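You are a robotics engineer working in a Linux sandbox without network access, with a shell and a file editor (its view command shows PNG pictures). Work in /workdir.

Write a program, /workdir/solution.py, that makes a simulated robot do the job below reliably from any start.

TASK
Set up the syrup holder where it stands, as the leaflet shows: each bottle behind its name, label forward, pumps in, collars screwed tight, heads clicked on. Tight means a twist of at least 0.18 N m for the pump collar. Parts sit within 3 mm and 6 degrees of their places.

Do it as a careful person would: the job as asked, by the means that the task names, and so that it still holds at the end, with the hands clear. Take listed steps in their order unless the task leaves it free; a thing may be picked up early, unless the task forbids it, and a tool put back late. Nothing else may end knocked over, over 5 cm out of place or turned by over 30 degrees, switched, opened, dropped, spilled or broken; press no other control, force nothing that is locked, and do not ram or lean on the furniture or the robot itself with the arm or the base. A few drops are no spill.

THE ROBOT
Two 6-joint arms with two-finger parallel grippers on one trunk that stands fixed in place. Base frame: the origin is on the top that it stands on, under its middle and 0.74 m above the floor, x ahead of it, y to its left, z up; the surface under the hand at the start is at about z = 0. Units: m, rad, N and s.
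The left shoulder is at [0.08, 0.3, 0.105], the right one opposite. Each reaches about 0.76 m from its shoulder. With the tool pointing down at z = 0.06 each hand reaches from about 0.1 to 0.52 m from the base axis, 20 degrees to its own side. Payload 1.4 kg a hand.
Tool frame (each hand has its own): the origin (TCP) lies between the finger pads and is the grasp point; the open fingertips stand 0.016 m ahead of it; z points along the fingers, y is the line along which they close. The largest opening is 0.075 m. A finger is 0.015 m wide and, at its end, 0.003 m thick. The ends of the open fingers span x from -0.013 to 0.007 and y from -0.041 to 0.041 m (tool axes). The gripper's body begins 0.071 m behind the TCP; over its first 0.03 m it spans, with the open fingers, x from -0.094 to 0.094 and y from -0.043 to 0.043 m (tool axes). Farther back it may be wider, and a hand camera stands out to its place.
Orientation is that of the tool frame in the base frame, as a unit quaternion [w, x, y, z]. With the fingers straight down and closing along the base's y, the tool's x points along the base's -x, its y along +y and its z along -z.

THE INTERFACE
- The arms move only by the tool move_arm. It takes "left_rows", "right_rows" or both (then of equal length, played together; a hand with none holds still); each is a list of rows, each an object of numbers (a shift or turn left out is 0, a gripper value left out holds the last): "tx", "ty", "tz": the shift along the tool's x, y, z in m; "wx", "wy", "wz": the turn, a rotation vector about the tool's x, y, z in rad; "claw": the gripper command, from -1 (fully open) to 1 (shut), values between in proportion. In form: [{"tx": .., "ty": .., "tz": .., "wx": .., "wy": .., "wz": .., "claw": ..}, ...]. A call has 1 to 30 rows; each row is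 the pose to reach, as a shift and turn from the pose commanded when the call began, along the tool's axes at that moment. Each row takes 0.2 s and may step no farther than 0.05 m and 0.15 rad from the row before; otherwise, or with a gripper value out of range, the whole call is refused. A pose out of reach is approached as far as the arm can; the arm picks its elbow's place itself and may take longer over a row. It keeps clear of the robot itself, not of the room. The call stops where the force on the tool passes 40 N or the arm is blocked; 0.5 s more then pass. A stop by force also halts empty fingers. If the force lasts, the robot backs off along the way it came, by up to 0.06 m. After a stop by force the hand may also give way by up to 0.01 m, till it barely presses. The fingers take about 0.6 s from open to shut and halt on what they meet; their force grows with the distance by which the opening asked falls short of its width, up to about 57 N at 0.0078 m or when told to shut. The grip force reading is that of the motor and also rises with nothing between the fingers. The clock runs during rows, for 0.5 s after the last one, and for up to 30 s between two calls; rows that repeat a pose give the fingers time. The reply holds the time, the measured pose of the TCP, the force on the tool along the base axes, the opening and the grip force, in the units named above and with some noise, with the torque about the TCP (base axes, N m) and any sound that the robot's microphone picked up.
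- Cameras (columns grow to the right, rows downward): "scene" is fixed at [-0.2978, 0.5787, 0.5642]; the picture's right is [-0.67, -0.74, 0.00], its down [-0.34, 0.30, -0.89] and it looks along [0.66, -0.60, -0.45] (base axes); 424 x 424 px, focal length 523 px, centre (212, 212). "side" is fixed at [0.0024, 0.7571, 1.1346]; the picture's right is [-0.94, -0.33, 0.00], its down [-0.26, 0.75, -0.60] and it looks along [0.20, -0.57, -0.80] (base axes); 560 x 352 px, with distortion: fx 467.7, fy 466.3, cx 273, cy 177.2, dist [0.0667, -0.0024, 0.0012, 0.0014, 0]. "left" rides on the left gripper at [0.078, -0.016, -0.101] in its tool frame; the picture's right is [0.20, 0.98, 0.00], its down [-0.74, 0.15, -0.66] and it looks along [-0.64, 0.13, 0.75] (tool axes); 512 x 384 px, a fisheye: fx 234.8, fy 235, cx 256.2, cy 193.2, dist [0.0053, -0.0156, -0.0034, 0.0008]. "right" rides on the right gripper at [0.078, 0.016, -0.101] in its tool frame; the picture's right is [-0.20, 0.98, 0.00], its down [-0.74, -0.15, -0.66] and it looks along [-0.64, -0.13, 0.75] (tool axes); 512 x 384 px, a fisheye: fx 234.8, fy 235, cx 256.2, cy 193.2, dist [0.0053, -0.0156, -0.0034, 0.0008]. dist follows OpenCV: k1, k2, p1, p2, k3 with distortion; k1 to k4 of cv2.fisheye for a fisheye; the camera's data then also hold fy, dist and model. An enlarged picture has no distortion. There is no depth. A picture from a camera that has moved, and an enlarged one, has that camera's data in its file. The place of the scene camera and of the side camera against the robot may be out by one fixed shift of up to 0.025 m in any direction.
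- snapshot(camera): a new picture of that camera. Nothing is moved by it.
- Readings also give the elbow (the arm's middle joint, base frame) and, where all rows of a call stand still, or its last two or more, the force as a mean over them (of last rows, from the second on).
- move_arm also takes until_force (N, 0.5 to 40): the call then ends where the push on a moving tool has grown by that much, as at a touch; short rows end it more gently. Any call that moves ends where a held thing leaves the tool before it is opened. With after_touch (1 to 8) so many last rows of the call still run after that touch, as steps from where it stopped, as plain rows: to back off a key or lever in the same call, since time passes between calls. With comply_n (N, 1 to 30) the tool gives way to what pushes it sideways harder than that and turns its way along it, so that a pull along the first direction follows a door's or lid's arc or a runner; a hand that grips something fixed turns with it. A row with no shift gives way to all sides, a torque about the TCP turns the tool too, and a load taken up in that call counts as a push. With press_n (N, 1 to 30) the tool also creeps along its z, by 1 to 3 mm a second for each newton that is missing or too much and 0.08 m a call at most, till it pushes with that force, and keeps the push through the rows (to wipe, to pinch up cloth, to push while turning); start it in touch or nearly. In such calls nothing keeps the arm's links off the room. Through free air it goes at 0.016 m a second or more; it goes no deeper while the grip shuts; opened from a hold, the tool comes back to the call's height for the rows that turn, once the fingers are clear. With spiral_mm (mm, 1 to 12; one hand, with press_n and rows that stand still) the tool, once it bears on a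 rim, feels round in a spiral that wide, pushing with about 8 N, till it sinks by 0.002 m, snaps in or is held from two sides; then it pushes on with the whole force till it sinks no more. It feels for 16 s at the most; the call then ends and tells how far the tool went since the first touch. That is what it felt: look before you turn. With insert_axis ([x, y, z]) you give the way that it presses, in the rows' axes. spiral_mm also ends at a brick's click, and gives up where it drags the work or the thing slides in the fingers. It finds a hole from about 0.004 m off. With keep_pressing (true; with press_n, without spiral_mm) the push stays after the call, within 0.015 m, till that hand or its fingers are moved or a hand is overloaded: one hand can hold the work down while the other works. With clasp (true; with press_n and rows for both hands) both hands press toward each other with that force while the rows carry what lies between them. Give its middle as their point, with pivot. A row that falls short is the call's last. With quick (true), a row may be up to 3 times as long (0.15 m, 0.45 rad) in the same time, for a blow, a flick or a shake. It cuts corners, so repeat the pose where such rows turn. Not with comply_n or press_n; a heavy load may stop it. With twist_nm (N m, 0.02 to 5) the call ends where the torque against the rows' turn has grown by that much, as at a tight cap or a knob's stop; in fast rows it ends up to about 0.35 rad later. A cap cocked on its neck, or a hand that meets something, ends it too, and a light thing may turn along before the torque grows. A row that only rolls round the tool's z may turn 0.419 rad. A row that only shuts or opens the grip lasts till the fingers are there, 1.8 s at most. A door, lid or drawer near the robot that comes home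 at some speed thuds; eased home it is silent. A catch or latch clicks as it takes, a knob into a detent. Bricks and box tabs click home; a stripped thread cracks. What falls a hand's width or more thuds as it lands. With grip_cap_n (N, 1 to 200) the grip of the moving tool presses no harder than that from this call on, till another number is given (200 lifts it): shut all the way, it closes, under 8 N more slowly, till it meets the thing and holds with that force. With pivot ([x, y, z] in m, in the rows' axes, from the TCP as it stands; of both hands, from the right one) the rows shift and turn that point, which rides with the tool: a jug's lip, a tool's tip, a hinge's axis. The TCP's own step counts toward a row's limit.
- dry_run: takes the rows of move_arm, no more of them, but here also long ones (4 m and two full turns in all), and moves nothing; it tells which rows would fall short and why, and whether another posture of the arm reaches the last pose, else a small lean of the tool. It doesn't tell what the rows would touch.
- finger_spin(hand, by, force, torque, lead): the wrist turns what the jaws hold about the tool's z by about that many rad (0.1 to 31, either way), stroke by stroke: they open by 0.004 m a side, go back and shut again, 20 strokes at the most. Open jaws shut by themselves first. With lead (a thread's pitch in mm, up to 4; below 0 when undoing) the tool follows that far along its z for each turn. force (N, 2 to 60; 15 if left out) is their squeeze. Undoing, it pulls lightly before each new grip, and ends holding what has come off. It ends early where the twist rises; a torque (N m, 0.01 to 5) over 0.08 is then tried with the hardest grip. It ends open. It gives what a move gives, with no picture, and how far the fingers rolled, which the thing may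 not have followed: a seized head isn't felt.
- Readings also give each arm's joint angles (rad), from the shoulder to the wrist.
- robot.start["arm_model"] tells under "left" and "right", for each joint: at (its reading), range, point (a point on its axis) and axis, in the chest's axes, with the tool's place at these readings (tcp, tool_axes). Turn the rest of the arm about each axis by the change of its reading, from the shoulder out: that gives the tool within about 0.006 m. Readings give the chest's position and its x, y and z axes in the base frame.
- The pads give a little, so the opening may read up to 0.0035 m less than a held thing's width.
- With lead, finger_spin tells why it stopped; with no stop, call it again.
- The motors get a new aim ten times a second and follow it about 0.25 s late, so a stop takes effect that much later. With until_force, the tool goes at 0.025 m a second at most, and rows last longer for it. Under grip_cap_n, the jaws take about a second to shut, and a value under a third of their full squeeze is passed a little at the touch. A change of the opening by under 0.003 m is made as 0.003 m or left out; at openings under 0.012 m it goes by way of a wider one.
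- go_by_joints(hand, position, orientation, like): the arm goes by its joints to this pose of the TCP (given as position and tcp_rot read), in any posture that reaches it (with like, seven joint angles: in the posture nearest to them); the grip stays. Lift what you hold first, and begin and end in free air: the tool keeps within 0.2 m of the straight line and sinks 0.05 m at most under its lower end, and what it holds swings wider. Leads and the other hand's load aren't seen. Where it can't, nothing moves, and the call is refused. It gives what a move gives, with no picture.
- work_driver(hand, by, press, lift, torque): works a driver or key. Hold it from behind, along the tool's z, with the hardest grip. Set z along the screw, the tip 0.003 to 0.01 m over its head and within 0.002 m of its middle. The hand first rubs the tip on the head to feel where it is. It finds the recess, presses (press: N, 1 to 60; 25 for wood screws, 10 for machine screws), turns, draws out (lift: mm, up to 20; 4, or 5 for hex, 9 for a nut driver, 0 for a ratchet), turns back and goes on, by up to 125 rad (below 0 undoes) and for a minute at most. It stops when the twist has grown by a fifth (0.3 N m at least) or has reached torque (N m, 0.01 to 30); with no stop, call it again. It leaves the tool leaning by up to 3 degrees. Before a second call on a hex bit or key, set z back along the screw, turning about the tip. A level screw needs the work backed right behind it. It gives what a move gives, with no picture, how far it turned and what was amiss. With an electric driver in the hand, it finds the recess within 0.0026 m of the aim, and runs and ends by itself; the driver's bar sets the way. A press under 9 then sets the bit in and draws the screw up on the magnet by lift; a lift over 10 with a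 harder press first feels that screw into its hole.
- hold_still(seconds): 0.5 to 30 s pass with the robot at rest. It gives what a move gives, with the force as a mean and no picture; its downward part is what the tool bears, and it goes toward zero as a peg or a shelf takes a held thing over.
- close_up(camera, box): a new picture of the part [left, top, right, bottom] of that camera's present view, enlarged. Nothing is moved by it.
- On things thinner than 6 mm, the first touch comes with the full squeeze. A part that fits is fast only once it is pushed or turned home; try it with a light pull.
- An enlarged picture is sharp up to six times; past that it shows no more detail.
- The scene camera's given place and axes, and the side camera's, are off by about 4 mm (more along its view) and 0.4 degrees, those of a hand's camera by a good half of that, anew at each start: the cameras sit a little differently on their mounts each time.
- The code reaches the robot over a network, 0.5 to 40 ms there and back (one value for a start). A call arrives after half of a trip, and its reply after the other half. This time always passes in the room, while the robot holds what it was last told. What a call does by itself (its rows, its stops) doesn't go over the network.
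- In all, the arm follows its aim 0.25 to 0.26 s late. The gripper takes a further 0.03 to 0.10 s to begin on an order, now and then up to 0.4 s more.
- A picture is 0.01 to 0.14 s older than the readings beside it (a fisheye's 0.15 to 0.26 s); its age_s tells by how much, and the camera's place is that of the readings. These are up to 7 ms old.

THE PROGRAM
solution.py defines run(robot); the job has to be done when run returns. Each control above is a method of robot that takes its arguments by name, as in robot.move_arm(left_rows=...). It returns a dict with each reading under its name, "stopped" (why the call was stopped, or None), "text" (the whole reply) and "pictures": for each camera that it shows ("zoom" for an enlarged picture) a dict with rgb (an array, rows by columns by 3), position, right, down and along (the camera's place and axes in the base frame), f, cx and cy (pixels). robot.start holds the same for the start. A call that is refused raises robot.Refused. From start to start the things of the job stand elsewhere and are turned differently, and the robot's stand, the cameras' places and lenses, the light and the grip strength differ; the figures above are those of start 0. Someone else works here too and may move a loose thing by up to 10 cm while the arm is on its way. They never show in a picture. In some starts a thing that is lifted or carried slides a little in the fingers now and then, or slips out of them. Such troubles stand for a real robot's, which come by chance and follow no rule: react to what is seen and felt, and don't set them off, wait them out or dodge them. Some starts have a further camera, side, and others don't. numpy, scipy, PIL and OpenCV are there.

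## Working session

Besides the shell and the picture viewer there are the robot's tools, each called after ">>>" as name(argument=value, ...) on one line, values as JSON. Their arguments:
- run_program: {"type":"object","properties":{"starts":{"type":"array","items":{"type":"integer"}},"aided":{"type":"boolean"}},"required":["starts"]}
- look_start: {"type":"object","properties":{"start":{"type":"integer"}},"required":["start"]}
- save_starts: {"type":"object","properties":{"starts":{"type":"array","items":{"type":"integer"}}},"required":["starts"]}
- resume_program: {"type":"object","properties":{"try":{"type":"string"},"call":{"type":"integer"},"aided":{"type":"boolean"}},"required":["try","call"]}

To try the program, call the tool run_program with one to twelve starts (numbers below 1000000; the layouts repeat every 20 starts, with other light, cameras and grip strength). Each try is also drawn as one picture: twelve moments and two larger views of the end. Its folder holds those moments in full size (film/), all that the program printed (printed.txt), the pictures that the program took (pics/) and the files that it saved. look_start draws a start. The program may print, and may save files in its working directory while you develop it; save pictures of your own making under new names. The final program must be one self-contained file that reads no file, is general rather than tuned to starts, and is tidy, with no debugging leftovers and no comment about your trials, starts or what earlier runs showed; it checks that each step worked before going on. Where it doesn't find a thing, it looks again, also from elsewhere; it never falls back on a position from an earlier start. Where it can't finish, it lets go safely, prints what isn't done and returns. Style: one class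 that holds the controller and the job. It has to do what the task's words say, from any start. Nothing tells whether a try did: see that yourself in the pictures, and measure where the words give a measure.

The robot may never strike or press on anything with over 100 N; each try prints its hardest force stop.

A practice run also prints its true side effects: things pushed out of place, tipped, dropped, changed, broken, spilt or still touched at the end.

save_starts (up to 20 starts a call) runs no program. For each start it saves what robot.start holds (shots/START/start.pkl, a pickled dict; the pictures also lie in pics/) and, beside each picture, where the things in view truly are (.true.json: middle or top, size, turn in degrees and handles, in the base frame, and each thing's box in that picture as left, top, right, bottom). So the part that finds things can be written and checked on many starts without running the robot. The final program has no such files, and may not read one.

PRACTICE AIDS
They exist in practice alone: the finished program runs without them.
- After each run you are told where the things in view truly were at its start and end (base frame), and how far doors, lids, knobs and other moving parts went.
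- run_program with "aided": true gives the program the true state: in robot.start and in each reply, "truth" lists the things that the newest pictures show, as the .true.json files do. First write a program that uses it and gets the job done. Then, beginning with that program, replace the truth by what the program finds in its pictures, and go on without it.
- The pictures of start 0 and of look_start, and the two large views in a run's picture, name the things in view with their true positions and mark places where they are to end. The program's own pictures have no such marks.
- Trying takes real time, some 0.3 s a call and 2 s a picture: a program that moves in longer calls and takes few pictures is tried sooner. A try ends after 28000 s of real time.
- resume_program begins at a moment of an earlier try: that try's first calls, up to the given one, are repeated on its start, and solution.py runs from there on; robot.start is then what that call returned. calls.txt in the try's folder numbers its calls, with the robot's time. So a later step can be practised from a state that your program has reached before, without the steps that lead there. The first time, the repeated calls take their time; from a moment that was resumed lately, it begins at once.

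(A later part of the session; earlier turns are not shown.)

View /workdir/pics/m.png

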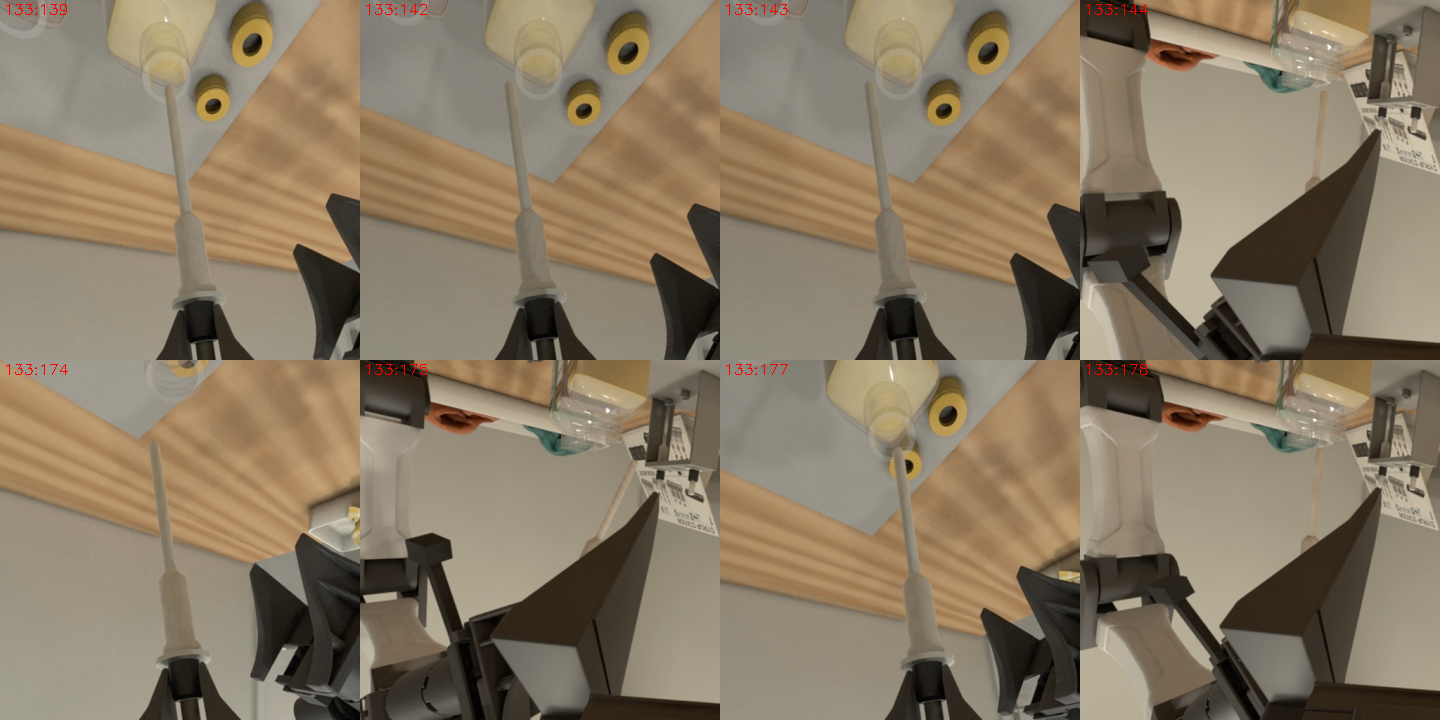

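```bash
cd /workdir/dev; wc -l syrup.py; sed -n 1,520p syrup.py
```

```text
1453 syrup.py
"""Sets up the syrup holder: bottles in, pumps in, collars tight, heads on."""
import itertools
from types import SimpleNamespace as Record

import cv2
import numpy as np
from scipy.ndimage import gaussian_filter1d
from scipy.spatial import ConvexHull, cKDTree
from scipy.spatial.transform import Rotation

MM, DEG = 0.001, np.pi / 180
X, Y, Z = np.eye(3)
OTHER = {"left": "right", "right": "left"}
SIDE = {"left": 1, "right": -1}


# ---------------------------------------------------------------- poses

def frame(position=(0, 0, 0), turn=(0, 0, 0)):
    """4 x 4 poses from positions and rotation vectors."""
    position, turn = np.broadcast_arrays(np.array(position, float), np.array(turn, float))
    pose = np.tile(np.eye(4), position.shape[:-1] + (1, 1))
    pose[..., :3, :3] = Rotation.from_rotvec(turn.reshape(-1, 3).copy()).as_matrix().reshape(pose[..., :3, :3].shape)
    pose[..., :3, 3] = position
    return pose


def about(axis, angle):
    return frame(turn=np.multiply.outer(angle, axis))


def rotvec(pose):
    return Rotation.from_matrix(pose[..., :3, :3].reshape(-1, 3, 3)).as_rotvec().reshape(pose.shape[:-2] + (3,))


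def inverse(pose):
    return np.linalg.inv(pose)


def carried(pose, points):
    """The points of a body that has this pose (or each of these poses)."""
    return points @ np.swapaxes(pose[..., :3, :3], -1, -2) + pose[..., None, :3, 3]


def nudged(pose, step):
    """Shifts a pose by step[:3] and turns it about its own origin by step[3:]."""
    step = np.asarray(step, float)
    moved = frame(turn=step[..., 3:]) @ pose
    moved[..., :3, 3] = pose[..., :3, 3] + step[..., :3]
    return moved


def between(start, end):
    """The step that nudges start to end."""
    return np.concatenate([end[..., :3, 3] - start[..., :3, 3], rotvec(end @ inverse(start))], -1)


def raised(pose, height):
    return frame(np.multiply.outer(height, Z)) @ pose


def backed(pose, distance):
    return pose @ frame(np.multiply.outer(distance, -Z))


def leaning(position, azimuth, tilt, roll=0.0):
    """A tool pose whose fingers point down, leaning toward the azimuth; without roll they close level."""
    return frame(position) @ about(Z, azimuth) @ about(X, roll) @ about(Y, np.pi - np.asarray(tilt))


def cross(a, b):
    return a[..., (1, 2, 0)] * b[..., (2, 0, 1)] - a[..., (2, 0, 1)] * b[..., (1, 2, 0)]


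def twists(pose, axes):
    """World twists (6 x 6) of shifts along these axes and of turns about them through the pose's origin."""
    twist = np.zeros((6, 6))
    twist[:3, :3] = twist[3:, 3:] = axes
    twist[:3, 3:] = cross(pose[:3, 3], axes.T).T
    return twist


def unit(vectors):
    return vectors / np.sqrt(dot(vectors, vectors) + 1e-24)[..., None]


def dot(a, b):
    return np.einsum("...i,...i", a, b)


# ---------------------------------------------------------------- the arms

JOINT_AXES = (Z, Y, Y, Y, X, Z)
LINKS = np.array([(0.02, 0, 0), (0, 0, 0.264), (0, 0, 0.2523), (0, 0, 0.074), (0, 0, 0), (0.044, 0, 0.1663)])
JOINT_RANGE = np.array([(-2.0, -0.75, 0.2, -1.296, -1.4, -2.059), (2.0, 1.9, 2.6, 1.776, 1.4, 2.059)])
USUAL_JOINTS = np.array([0, 0.1, 1.3, 1.3, 0, 0])
JOINT_LAG = 0.15 * DEG  # by which friction keeps a joint behind its command
JOINT_STIFFNESS = np.array([80, 85, 70, 20, 14, 10])
LINK_MASSES = np.array([0, 1.0, 0.9, 0.6, 0, 0.5])
# How far an arm may be from its readings: zero, play, sag and scale of each joint,
# then the foot's pose, the tool's pose, and a rest that changes with the posture.
ARM_DOUBT = np.r_[[1.8 * DEG] * 6, [0.25 * DEG] * 6, [0.2 * DEG] * 6, [0.3 * DEG] * 6, [3 * MM] * 3, [0.8 * DEG] * 3,
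                  [2 * MM] * 3, [1 * DEG] * 3, [0.8 * MM] * 3, [0.2 * DEG] * 3]


def chain(foot, joints):
    """The frame at the end of each link; the last one is the tool."""
    frames = [foot]
    for k, (axis, link) in enumerate(zip(JOINT_AXES, LINKS)):
        frames.append(frames[-1] @ about(axis, joints[..., k]) @ frame(link))
    return np.stack(frames[1:], -3)


def joints_for(foot, tool):
    """Joint angles for tool poses; out of reach, the elbow comes out straight."""
    tool = inverse(foot) @ tool
    wrist = tool[..., :3, 3] - tool[..., :3, :3] @ LINKS[5]
    swing = np.arctan2(wrist[..., 1], wrist[..., 0])
    local = about(Z, -swing) @ tool
    pitch = np.arctan2(local[..., 0, 2], local[..., 2, 2]) % (2 * np.pi)
    out = np.hypot(wrist[..., 0], wrist[..., 1]) - LINKS[0, 0] - LINKS[3, 2] * np.sin(pitch)
    up = wrist[..., 2] - LINKS[3, 2] * np.cos(pitch)
    upper, fore = LINKS[1:3, 2]
    elbow = np.arccos(np.clip((out ** 2 + up ** 2 - upper ** 2 - fore ** 2) / (2 * upper * fore), -1, 1))
    shoulder = np.arctan2(out, up) - np.arctan2(fore * np.sin(elbow), upper + fore * np.cos(elbow))
    return np.stack([swing, shoulder, elbow, pitch - shoulder - elbow, -np.arcsin(np.clip(local[..., 1, 2], -1, 1)),
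                     np.arctan2(local[..., 1, 0], local[..., 1, 1])], -1)


def slack(joints):
    """The least angle by which any joint is inside its range."""
    return np.minimum(joints - JOINT_RANGE[0], JOINT_RANGE[1] - joints).min(-1)


# ---------------------------------------------------------------- shapes
# A shape is a list of convex solids. A tint weighs log red, green and blue so that
# the sum is greater inside the solid's outline than outside; ANY takes any contrast.

DARK, LIGHT, ANY = (-0.33, -0.33, -0.33), (0.33, 0.33, 0.33), (0, 0, 0)
GREY, YELLOW = (-0.7, 0.1, 0.9), (0.6, 0.4, -1.0)
# Log red and log blue over green of each syrup, against grey; its name is printed in the same hue.
FLAVOURS = {"vanilla": (0.09, -0.21), "caramel": (0.11, -0.035), "mint": (-0.14, -0.15)}


def marks(a, b, face, back, outward, tint):
    """Sample points of an edge: place, direction, the two faces' normals, the way out, the tint."""
    length = np.linalg.norm(b - a)
    count = max(1, round(length / np.clip(length / 12, 3 * MM, 12 * MM)))
    return np.array([[a + (b - a) * (k + 0.5) / count, (b - a) / length, face, back, outward, tint]
                     for k in range(count)], float)


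def solid(corners, tint=None, opaque=True):
    """A convex solid from its corners in mm; with a tint, its outline is looked for."""
    corners = np.array(corners, float) * MM
    hull = ConvexHull(corners)
    normals, edges, skin = hull.equations[:, :3], [np.zeros((0, 6, 3))], []
    radius = np.linalg.norm(corners - corners.mean(0), axis=1).max()
    for i, triangle in enumerate(hull.simplices):
        a, b, c = corners[triangle]
        n = int(np.ceil(max(map(np.linalg.norm, (b - a, c - b, a - c))) / max(8 * MM, radius / 4)))
        skin += [a + (b - a) * u / n + (c - a) * v / n for u in range(n + 1) for v in range(n + 1 - u)]
        for k, j in enumerate(hull.neighbors[i]):
            if tint and j > i and normals[i] @ normals[j] < 0.999:
                edges.append(marks(*corners[np.delete(triangle, k)], normals[i], normals[j],
                                   normals[i] + normals[j], tint))
    return Record(planes=np.unique(hull.equations.round(6), axis=0), corners=corners, edges=np.concatenate(edges),
                  middle=corners.mean(0), radius=radius, skin=np.array(skin), tint=tint, opaque=opaque)


def patch(corners, normal, tint):
    """A flat, convex patch of colour that shows from one side."""
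    corners = np.array(corners, float) * MM
    edges = [marks(a, b, normal, 0 * normal, unit(a + b - 2 * corners.mean(0)), tint)
             for a, b in zip(corners, np.roll(corners, 1, 0))]
    return Record(planes=None, edges=np.concatenate(edges), tint=tint)


def rim(corners, tint):
    """The near edges of a level face, where it meets the sides below it."""
    edges = patch(corners, Z, tint).edges
    edges[:, 3] = -unit(cross(edges[:, 1], Z) * dot(cross(edges[:, 1], Z), edges[:, 4])[:, None])
    return Record(planes=None, edges=edges)


def ring(radius, z, half=0):
    """Corners of a level circle, or of a square with corners of that radius."""
    angles = (np.arange(24) + 0.5) * np.pi / 12
    way = np.c_[np.cos(angles), np.sin(angles)]
    return np.c_[1.004 * radius * way + max(half - radius, 0) * np.sign(way), np.full(24, z)]


def lathed(*stations):
    return np.vstack([ring(*station) for station in stations])


def block(xs, ys, zs):
    return [(x, y, z) for x in xs for y in ys for z in zs]


def plate(x, ys, zs):
    return [(x, ys[0], zs[0]), (x, ys[1], zs[0]), (x, ys[1], zs[1]), (x, ys[0], zs[1])]


def shape(*parts):
    solids = [part for part in parts if part.planes is not None]
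    skin = np.vstack([part.corners for part in solids] + [part.skin for part in solids])
    cells = np.where(np.arange(len(skin)) < sum(len(part.corners) for part in solids), 4 * MM, 8 * MM)
    _, sparse = np.unique(np.c_[np.round(skin / cells[:, None]), cells], axis=0, return_index=True)
    return Record(solids=solids, edges=np.concatenate([part.edges for part in parts]), skin=skin[sparse])


POCKETS = (75 * MM, 0.0, -75 * MM)
BOARD_TOP, POCKET_FLOOR, HOLDER_TOP, BOTTLE_TOP = 8 * MM, 8 * MM, 34 * MM, 130 * MM
COLLAR_SEAT, THREAD_LENGTH, THREAD_TURN = 118.5 * MM, 7 * MM, 720 * DEG
STEM_TOP, HEAD_DEPTH = 41 * MM, 12 * MM
TIGHT = 0.3  # N m; the job asks for 0.18, and the torque is only roughly known
RACK_HOLES = [(90 * MM, y * MM, 126 * MM) for y in (-62, -127, -192)]
BOARD = shape(solid(block((-145, 145), (-230, 230), (-8, 0)), opaque=False),
              patch([(-145, -230, 0), (145, -230, 0), (145, 230, 0), (-145, 230, 0)], Z, GREY))
RACK = shape(solid(block((68, 112), (-224, -30), (118, 126))), solid(block((68, 112), (-224, -216), (0, 118))),
             solid(block((68, 112), (-38, -30), (0, 118))))
LEAFLET_ROOM = shape(solid(block((160, 400), (-700, -90), (-8, 280)), opaque=False))
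ROOM = shape(*[solid(lathed((85, 0), (85, 170)) + (80, side * 300, 0), opaque=False) for side in (1, -1)],
             *[solid(block((-100, 700), (side * 520, side * 900), (0, 200)), opaque=False) for side in (1, -1)],
             solid(lathed((70, 0), (70, 700)), opaque=False))
HOLDER = shape(solid(block((-36, 36), (-113, 113), (4, 34)), DARK),
               *[patch(ring(0, 34.4, 27.5)[::6] + (0, y / MM, 0), Z, DARK) for y in POCKETS],
               *[patch(plate(-36.4, (y / MM - 31.4, y / MM + 31.4), (12, 29.6)), -X, LIGHT) for y in POCKETS])
LABEL = patch(plate(-26.4, (-20, 20), (41, 80.9)), -X, LIGHT)
BOTTLE = shape(solid(lathed((5, 2, 24.3), (5, 96, 24.3)), ANY), rim(ring(5, 96, 24.3), LIGHT),
               solid(lathed((6, 0, 26), (6, 96, 26), (10, 102, 23.5), (13.7, 112)), opaque=False),
               solid(lathed((13.7, 112), (13.7, 130)), opaque=False))
LABELLED_BOTTLE = Record(solids=BOTTLE.solids, skin=BOTTLE.skin, edges=np.concatenate([BOTTLE.edges, LABEL.edges]))
PUMP = shape(solid(lathed((3, -121), (3, -46)), ANY), solid(lathed((3, -46), (7.4, -40), (7.4, 0)), ANY),
             solid(lathed((13.6, 0), (13.6, 2.7)), ANY), solid(lathed((7.9, 2.7), (7.9, 19.5), (6.3, 21)), DARK),
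             solid(lathed((4.5, 21), (4.5, 41)), ANY), patch(ring(4.2, 41.1), Z, LIGHT))
COLLAR = shape(solid(lathed((18.3, 0), (18.3, 14), (17.6, 18)), YELLOW), patch(ring(8.7, 18.1), Z, DARK))
HEAD = shape(solid(lathed((12, 0), (12, 11)), DARK), solid(lathed((14, 11.5), (14, 19.5), (12.3, 22)), DARK),
             solid([(x, y, z + 17) for x in (-13, -39) for y, z, _ in ring(3.4, 0)[::2]], DARK),
             solid([(x + 0.85 * u, y, z - 0.53 * u) for x, z in ((-37, 16.5), (-41.7, 9.3))
                    for u, y, _ in ring(3.4, 0)[::2]], DARK))
# Sections of a finger from its tip: z, the x of its back, the y of its inner and outer face.
FINGER_SECTIONS = ((16, -4.6, 0, 2.8), (-11, -28, 0.8, 7.6), (-34, -49, 2.3, 17))
FINGERS = {side: shape(*[solid([(x, side * y, z) for z, back, *ys in pair for x in (7, back) for y in ys], DARK)
                         for pair in zip(FINGER_SECTIONS, FINGER_SECTIONS[1:])],
                       solid(np.multiply(block((7, -94), (5, 25), (-62, -52)) + block((7, -49), (3, 17), (-34,))
                                         + [(-94, 7, -40), (-94, 22, -40), (-33, 5, -13)], (1, side, 1))))
           for side in (1, -1)}
PALM = shape(solid(block((-94, 8), (-55, 55), (-88, -56))), solid(lathed((31, -88), (31, -200)) - (44, 0, 0)))
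CAMERA = shape(solid(block((-13, 13), (-13, 13), (-26, -1))))
STALK = shape(solid(block((-20, -19), (-7, 7), (-135, -118)) + block((82, 83), (-20, 20), (-120, -106)), opaque=False))
FOREARM = MM * lathed(*[(40, z) for z in range(-280, 41, 40)])[::3]
PINCH = frame((-2 * MM, 0, 11 * MM))  # the point between the pads that goes on a thing's axis
# For each kind: the radius where it is held and the height of that place; the tool's tilts and the best of them;
# how far off its turn may be when first found; its play in its seat (mm and degrees); and the stages in which it
# goes there (mm): the height over the seat, the point of its axis that leads, and how well that has to be lined up.
GRIPS = {"bottle": Record(radius=13.7 * MM, height=122 * MM, tilts=np.arange(-6, 43, 8), tilt=26, turn=15,
                          play=(1, 1, 0.2, 0.1, 0.1, 2), stages=((34, 0, 1), (14, 0, 9)), lift=46 * MM, mass=0.35),
         "pump": Record(radius=7.9 * MM, height=16.5 * MM, tilts=np.arange(30, 49, 6), tilt=39, turn=0,
                        play=(0.8, 0.8, 0.3, 0.5, 0.5, 0), lift=133 * MM, mass=0,
                        stages=((128, -121, 3), (105, 0, 30), (52, -40, 1.5), (14, 0, 1))),
         "collar": Record(radius=18.3 * MM, height=11.5 * MM, tilts=np.arange(-16, 34, 7), tilt=19, turn=0,
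                          play=(0.7, 0.7, 1.5, 2, 2, 0), stages=((43, 0, 1.5), (17, 18, 1)), lift=57 * MM, mass=0),
         "head": Record(radius=14 * MM, height=15 * MM, tilts=np.arange(-9, 48, 7), tilt=19, turn=15,
                        play=(1, 1, 0.5, 0.5, 0.5, 3), stages=((5, 0, 1.2),), lift=18 * MM, mass=0)}
AZIMUTHS = np.arange(36) * 10 * DEG
STANDOFF = 40 * MM
EMPTY, COLLAR_OPENING, WIDEST = 3 * MM, 49 * MM, 75 * MM  # openings of the fingers
# Where the left hand sees the table, and where it rests (x, y, z, azimuth, tilt); the right hand's are mirrored.
VIEWPOINTS = ((0.21, 0.22, 0.225, -45, 28), (0.34, 0.25, 0.225, -55, 30), (0.225, 0.10, 0.235, -20, 34))
REST = (0.25, 0.35, 0.23, -30, 25)


def moved(edges, pose):
    return np.hstack([carried(pose, edges[:, :1]), edges[:, 1:5] @ pose[:3, :3].T, edges[:, 5:]])


def showing(edges, eye):
    """Which edge points lie on an outline as seen from the eye (or each eye), in the shape's frame."""
    front = eye @ edges[:, 2].T - dot(edges[:, 2], edges[:, 0])
    back = eye @ edges[:, 3].T - dot(edges[:, 3], edges[:, 0])
    grazing = 0.2 * np.linalg.norm(eye - edges[:, 0].mean(0), axis=-1, keepdims=True) * ~edges[:, 3].any(1)
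    return (front > grazing) != (back > 0)


def pierces(part, starts, ends, margins):
    """Which segments, given in the solid's frame, pass within their margins of it."""
    a, b = (points @ part.planes[:, :3].T + part.planes[:, 3] - margins[:, None] for points in (starts, ends))
    crossing = a / np.where(a == b, 1e-12, a - b)
    enters = np.where(a > 0, np.where(b > 0, 2, crossing), 0).max(1)
    return enters < np.where((a <= 0) & (b > 0), crossing, 1).min(1)


def gaps(points, things):
    """For each row of points, the least distance to any of these things, up to 0.05 m."""
    least = np.full(len(points), 0.05)
    low, high = points.min(1) - 0.05, points.max(1) + 0.05
    for thing in things:
        for part in thing.shape.solids:
            corners = carried(thing.world, part.corners)
            rows = np.nonzero(((corners.max(0) > low) & (corners.min(0) < high)).all(1))[0]
            which, k = np.nonzero(((points[rows] > corners.min(0) - 0.05) & (points[rows] < corners.max(0) + 0.05)).all(2))
            local = carried(inverse(thing.world), points[rows[which], k])
            np.minimum.at(least, rows[which], (local @ part.planes[:, :3].T + part.planes[:, 3]).max(1))
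    return least


# ---------------------------------------------------------------- pictures

def pixels(view, points):
    """Where points in the camera's frame show; pixel centres lie at whole numbers."""
    x, y, z = np.moveaxis(points, -1, 0)
    if view.fisheye is None:
        scale = 1 / np.maximum(z, 1e-3)
    else:
        radius = np.hypot(x, y) + 1e-9
        angle = np.minimum(np.arctan2(radius, z), 1.5)
        scale = angle * np.polyval(np.array([*view.fisheye[::-1], 1], angle.dtype), angle * angle) / radius
    return np.stack([x * scale, y * scale], -1) * view.focal + view.centre


def framed(view, at, border=4):
    size = np.array(view.image.shape[1::-1])
    inside = ((at > border) & (at < size - border)).all(-1)
    if view.fisheye is not None:
        inside &= dot(at - size / 2, at - size / 2) < (size[0] / 2 - border - 4) ** 2
    return inside


def colours(view, at):
    """Log colours at these pixels."""
    flat = np.resize(np.clip(at, -9, 999).astype(np.float32), (at.size // 1024 + 1, 512, 2))
    found = cv2.remap(view.image, flat, None, cv2.INTER_LINEAR, borderMode=cv2.BORDER_REPLICATE)
    return found.reshape(-1, 3)[:at.size // 2].reshape(at.shape[:-1] + (3,))


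def hues(colour):
    return colour[..., ::2] - colour[..., 1:2]


def tinted(change, tint):
    """How strongly a change of log colour is the one that the tint expects."""
    return np.where(tint.any(-1), dot(change, tint), np.abs(change).mean(-1))


def nearest_edges(view, at, normal, tint, window):
    """Offset along each normal of the best edge within its window, and that edge's strength."""
    reach = int(window.max()) + 4
    steps = np.arange(-reach, reach + 1.0)
    line = at[:, None] + steps[:, None] * normal[:, None]
    aside = normal[:, None, ::-1] * (1.5, -1.5)
    profile = (colours(view, line - aside) + colours(view, line) + colours(view, line + aside)) / 3
    slope = tinted(-gaussian_filter1d(profile, 0.9, axis=1, order=1, mode="nearest"), tint[:, None])
    before, peak, after = slope[:, :-2], slope[:, 1:-1], slope[:, 2:]
    offset = steps[1:-1] + np.clip(0.5 * (before - after) / np.minimum(before - 2 * peak + after, -1e-9), -1, 1)
    valid = (peak > before) & (peak >= after) & (abs(offset) < window[:, None]) & framed(view, line[:, 1:-1], 1)
    best = np.argmax(valid * np.maximum(peak, 0) ** 0.7 * np.exp(-(offset / window[:, None]) ** 2), axis=1)
    rows = np.arange(len(at))
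    return offset[rows, best], (peak * valid)[rows, best]


def contrast(view, edges, poses, reach):
    """For each pose of a shape, the mean contrast across its outline, and the share of that which is in sight."""
    local = inverse(view.pose) @ poses
    which, k = np.nonzero(showing(edges, inverse(local)[:, :3, 3]))
    turned = np.float32(local[:, :3] @ np.dstack([edges[:, (0, 1, 4)], np.tile((1, 0, 0), (len(edges), 1))]).reshape(-1, 4).T)
    point, along, outward = np.moveaxis(turned.reshape(len(poses), 3, -1, 3)[which, :, k], -1, 0)
    across = unit(cross(along, point))
    across *= float(reach) * np.sign(dot(across, outward))[:, None]
    inner, outer = pixels(view, point - across), pixels(view, point + across)
    seen = framed(view, inner) & framed(view, outer)
    seen[seen] = ~view.covered[tuple(outer[seen].astype(int).T[::-1])]
    change = colours(view, inner[seen]) - colours(view, outer[seen])
    value = np.tanh(tinted(change, edges[k[seen], 5]) / 0.4) - 0.05
    sums = [np.bincount(which[seen], weights, len(poses)) for weights in (value, None)]
    return sums / (np.bincount(which, None, len(poses)) + 3)


class SyrupStation:
    """The controller and the job.

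    One Kalman filter holds the errors of both arms, the mounts of the hand cameras and the poses of
    all parts, each relative to what it stands on, sits in or is held by. Outlines in the hand cameras'
    pictures correct it, and all moves are planned for where the fingers truly are.
    """

    def __init__(self, robot):
        self.robot = robot
        self.random = np.random.default_rng(0)
        self.cov = np.zeros((0, 0))
        self.things, self.arms = [], {}
        start = robot.start
        for hand in OTHER:
            points = np.array(start["arm_model"][hand]["point"]) + start["chest position"]
            self.arms[hand] = Record(hand=hand, foot=frame((*points[0, :2], points[1, 2])), joints=USUAL_JOINTS,
                                     play=np.zeros(6), load=0.0, error=0 * ARM_DOUBT, at=self.slots(ARM_DOUBT),
                                     parent=None, held=None, aim=None, shelf=None, fingers={})
        self.note(start)
        for hand, arm in self.arms.items():
            picture = start["pictures"][hand]
            axes = Rotation.from_matrix(np.transpose([picture[key] for key in ("right", "down", "along")]))
            mount = inverse(arm.read) @ frame(picture["position"], axes.as_rotvec())
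            arm.camera = self.add("camera", CAMERA, arm, mount, (2.5, 2.5, 2.5, 0.25, 0.25, 0.25))
            arm.fingers = {side: self.add("finger", FINGERS[side], arm) for side in FINGERS}
            arm.parts = [arm.camera, self.add("palm", PALM, arm), self.add("stalk", STALK, arm), *arm.fingers.values()]
        self.add("room", ROOM, None)
        self.board = self.add("board", BOARD, None, frame((0.33, 0, BOARD_TOP)), (50, 70, 1, 0.1, 0.1, 8))
        self.holder = self.add("holder", HOLDER, self.board, np.eye(4), (50, 50, 0.3, 0.1, 0.1, 5))
        self.rack = self.add("rack", RACK, self.board)
        self.add("rack", LEAFLET_ROOM, self.board)
        self.pumps = [self.add("pump", PUMP, self.rack, frame(hole), GRIPS["pump"].play) for hole in RACK_HOLES]
        self.bottles, self.collars, self.heads = ([self.add(kind, form, self.board) for _ in POCKETS] for kind, form
                                                  in (("bottle", BOTTLE), ("collar", COLLAR), ("head", HEAD)))
        for bottle, flavour in zip(self.bottles, FLAVOURS):
            bottle.name, bottle.faces = flavour, np.zeros(4)
        for thing in self.things:
            thing.lost = self.standing(thing) and thing is not self.holder
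        self.names = np.zeros((3, 3))
        self.places = [Record(y=y, bottle=None, pump=None, collar=None, head=None, turned=0.0, done=0) for y in POCKETS]
        self.troubles, self.disturbed = 0, False

    # ------------------------------------------------------------ the filter

    def slots(self, doubt):
        size = len(self.cov)
        self.cov = np.pad(self.cov, (0, len(doubt)))
        self.cov[size:, size:] = np.diag(doubt ** 2)
        return slice(size, len(self.cov))

    def add(self, kind, form, parent, pose=np.eye(4), doubt=(0,) * 6):
        thing = Record(at=self.slots(np.zeros(6)), kind=kind, name=kind, shape=form, match=0.0, seen=0, lost=False)
        self.things.append(thing)
        self.attach(thing, parent, pose, doubt)
        return thing

    def attach(self, thing, parent, pose, doubt):
        """Gives a thing a new pose in a parent's frame, known within the doubt (mm and degrees)."""
        thing.parent, thing.pose, thing.home = parent, pose, (pose, doubt)
        self.cov[thing.at] = self.cov[:, thing.at] = 0
        self.loosen(thing, doubt)
        self.update()

    def loosen(self, thing, doubt):
        """Adds doubt (mm and degrees) to a thing's pose, or to the changing rest of an arm's error."""
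        last, spread = slice(thing.at.stop - 6, thing.at.stop), np.diag(np.repeat((MM, DEG), 3) * doubt)
        if any(thing is arm.held for arm in self.arms.values()):  # it turns about where it is held
            spread = twists(frame(PINCH[:3, 3] - thing.pose[:3, 3]), np.eye(3)) @ spread
        self.cov[last, last] += spread @ spread.T

    def unsettle(self, thing):
        """Allows that a thing has shifted: in a seat to anywhere within its play, elsewhere by a little."""
        if thing.parent is self.board:
            self.loosen(thing, (4, 4, 0, 0, 0, GRIPS[thing.kind].turn))
        elif self.standing(thing):
            self.attach(thing, thing.parent, *thing.home)
        else:
            self.loosen(thing, (3, 0.5, 3, 3, 6, 3))

    def joint_terms(self, arm, joints, play):
        """What the zero, play, sag and scale of each joint are multiplied by."""
        frames = chain(arm.foot, joints)
        ends = frames[..., :3, 3]
        pivots = ends - np.einsum("...kij,kj->...ki", frames[..., :3, :3], LINKS)
        axes = np.einsum("...kij,kj->...ki", frames[..., :3, :3], JOINT_AXES)
        weights = 9.8 * np.triu(np.ones((6, 6))) * (LINK_MASSES + arm.load * np.eye(6)[5])
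        torque = dot(cross(weights @ ends - weights.sum(1)[:, None] * pivots, -Z), axes)
        return np.stack(np.broadcast_arrays(1.0, play, torque, joints - USUAL_JOINTS), -2)

    def update(self):
        """Works out each world pose, and the twist that it makes when the filter's state changes."""
        for arm in self.arms.values():
            terms = self.joint_terms(arm, arm.joints, arm.play)
            at_foot, at_tool, rest = arm.error[24:].reshape(3, 6)
            foot = nudged(arm.foot, at_foot)
            frames = chain(foot, arm.joints + (terms * arm.error[:24].reshape(4, 6)).sum(0))
            arm.world = nudged(frames[-1] @ frame(at_tool[:3], at_tool[3:]), rest)
            axes = np.einsum("kij,kj->ki", frames[:, :3, :3], JOINT_AXES)
            joints = np.hstack([cross(np.vstack([foot[:3, 3], frames[:-1, :3, 3]]), axes), axes]).T
            arm.moves = np.zeros((6, len(self.cov)))
            arm.moves[:, arm.at] = np.hstack([joints * term for term in terms] + [
                twists(foot, np.eye(3)), twists(arm.world, arm.world[:3, :3]), twists(arm.world, np.eye(3))])
            for side, finger in arm.fingers.items():
                finger.pose = frame(side * arm.width / 2 * Y)
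        for thing in sorted(self.things, key=lambda thing: len(self.lineage(thing))):
            base = thing.parent.world if thing.parent else np.eye(4)
            thing.world = base @ thing.pose
            thing.moves = thing.parent.moves.copy() if thing.parent else np.zeros((6, len(self.cov)))
            thing.moves[:, thing.at] = twists(thing.world, base[:3, :3])

    def lineage(self, thing):
        return [thing] + self.lineage(thing.parent) if thing else []

    def shift(self, step):
        for arm in self.arms.values():
            arm.error = arm.error + step[arm.at]
        for thing in self.things:
            thing.pose = nudged(thing.pose, step[thing.at])
        self.update()

    def note(self, reply):
        """Takes in a reply's readings. What was known of an arm's rest error fades as it moves."""
        self.reply = reply
        for hand, arm in self.arms.items():
            w, *xyz = reply[hand + "_tcp_rot"]
            arm.read = frame(reply[hand + "_position"], Rotation.from_quat([*xyz, w]).as_rotvec())
            arm.width = reply[hand + "_gripper_width"]
            joints = joints_for(arm.foot, arm.read)
            kept = np.exp(-np.linalg.norm(joints - arm.joints) / 0.4)
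            rest = slice(arm.at.stop - 6, arm.at.stop)
            self.cov[rest] *= kept
            self.cov[:, rest] *= kept
            self.cov[rest, rest] += (1 - kept ** 2) * np.diag(ARM_DOUBT[-6:] ** 2)
            arm.error[-6:] *= kept
            arm.joints = joints
        self.update()

    # ------------------------------------------------------------ seeing

    def picture(self, arm, target=None, radius=0.05):
```

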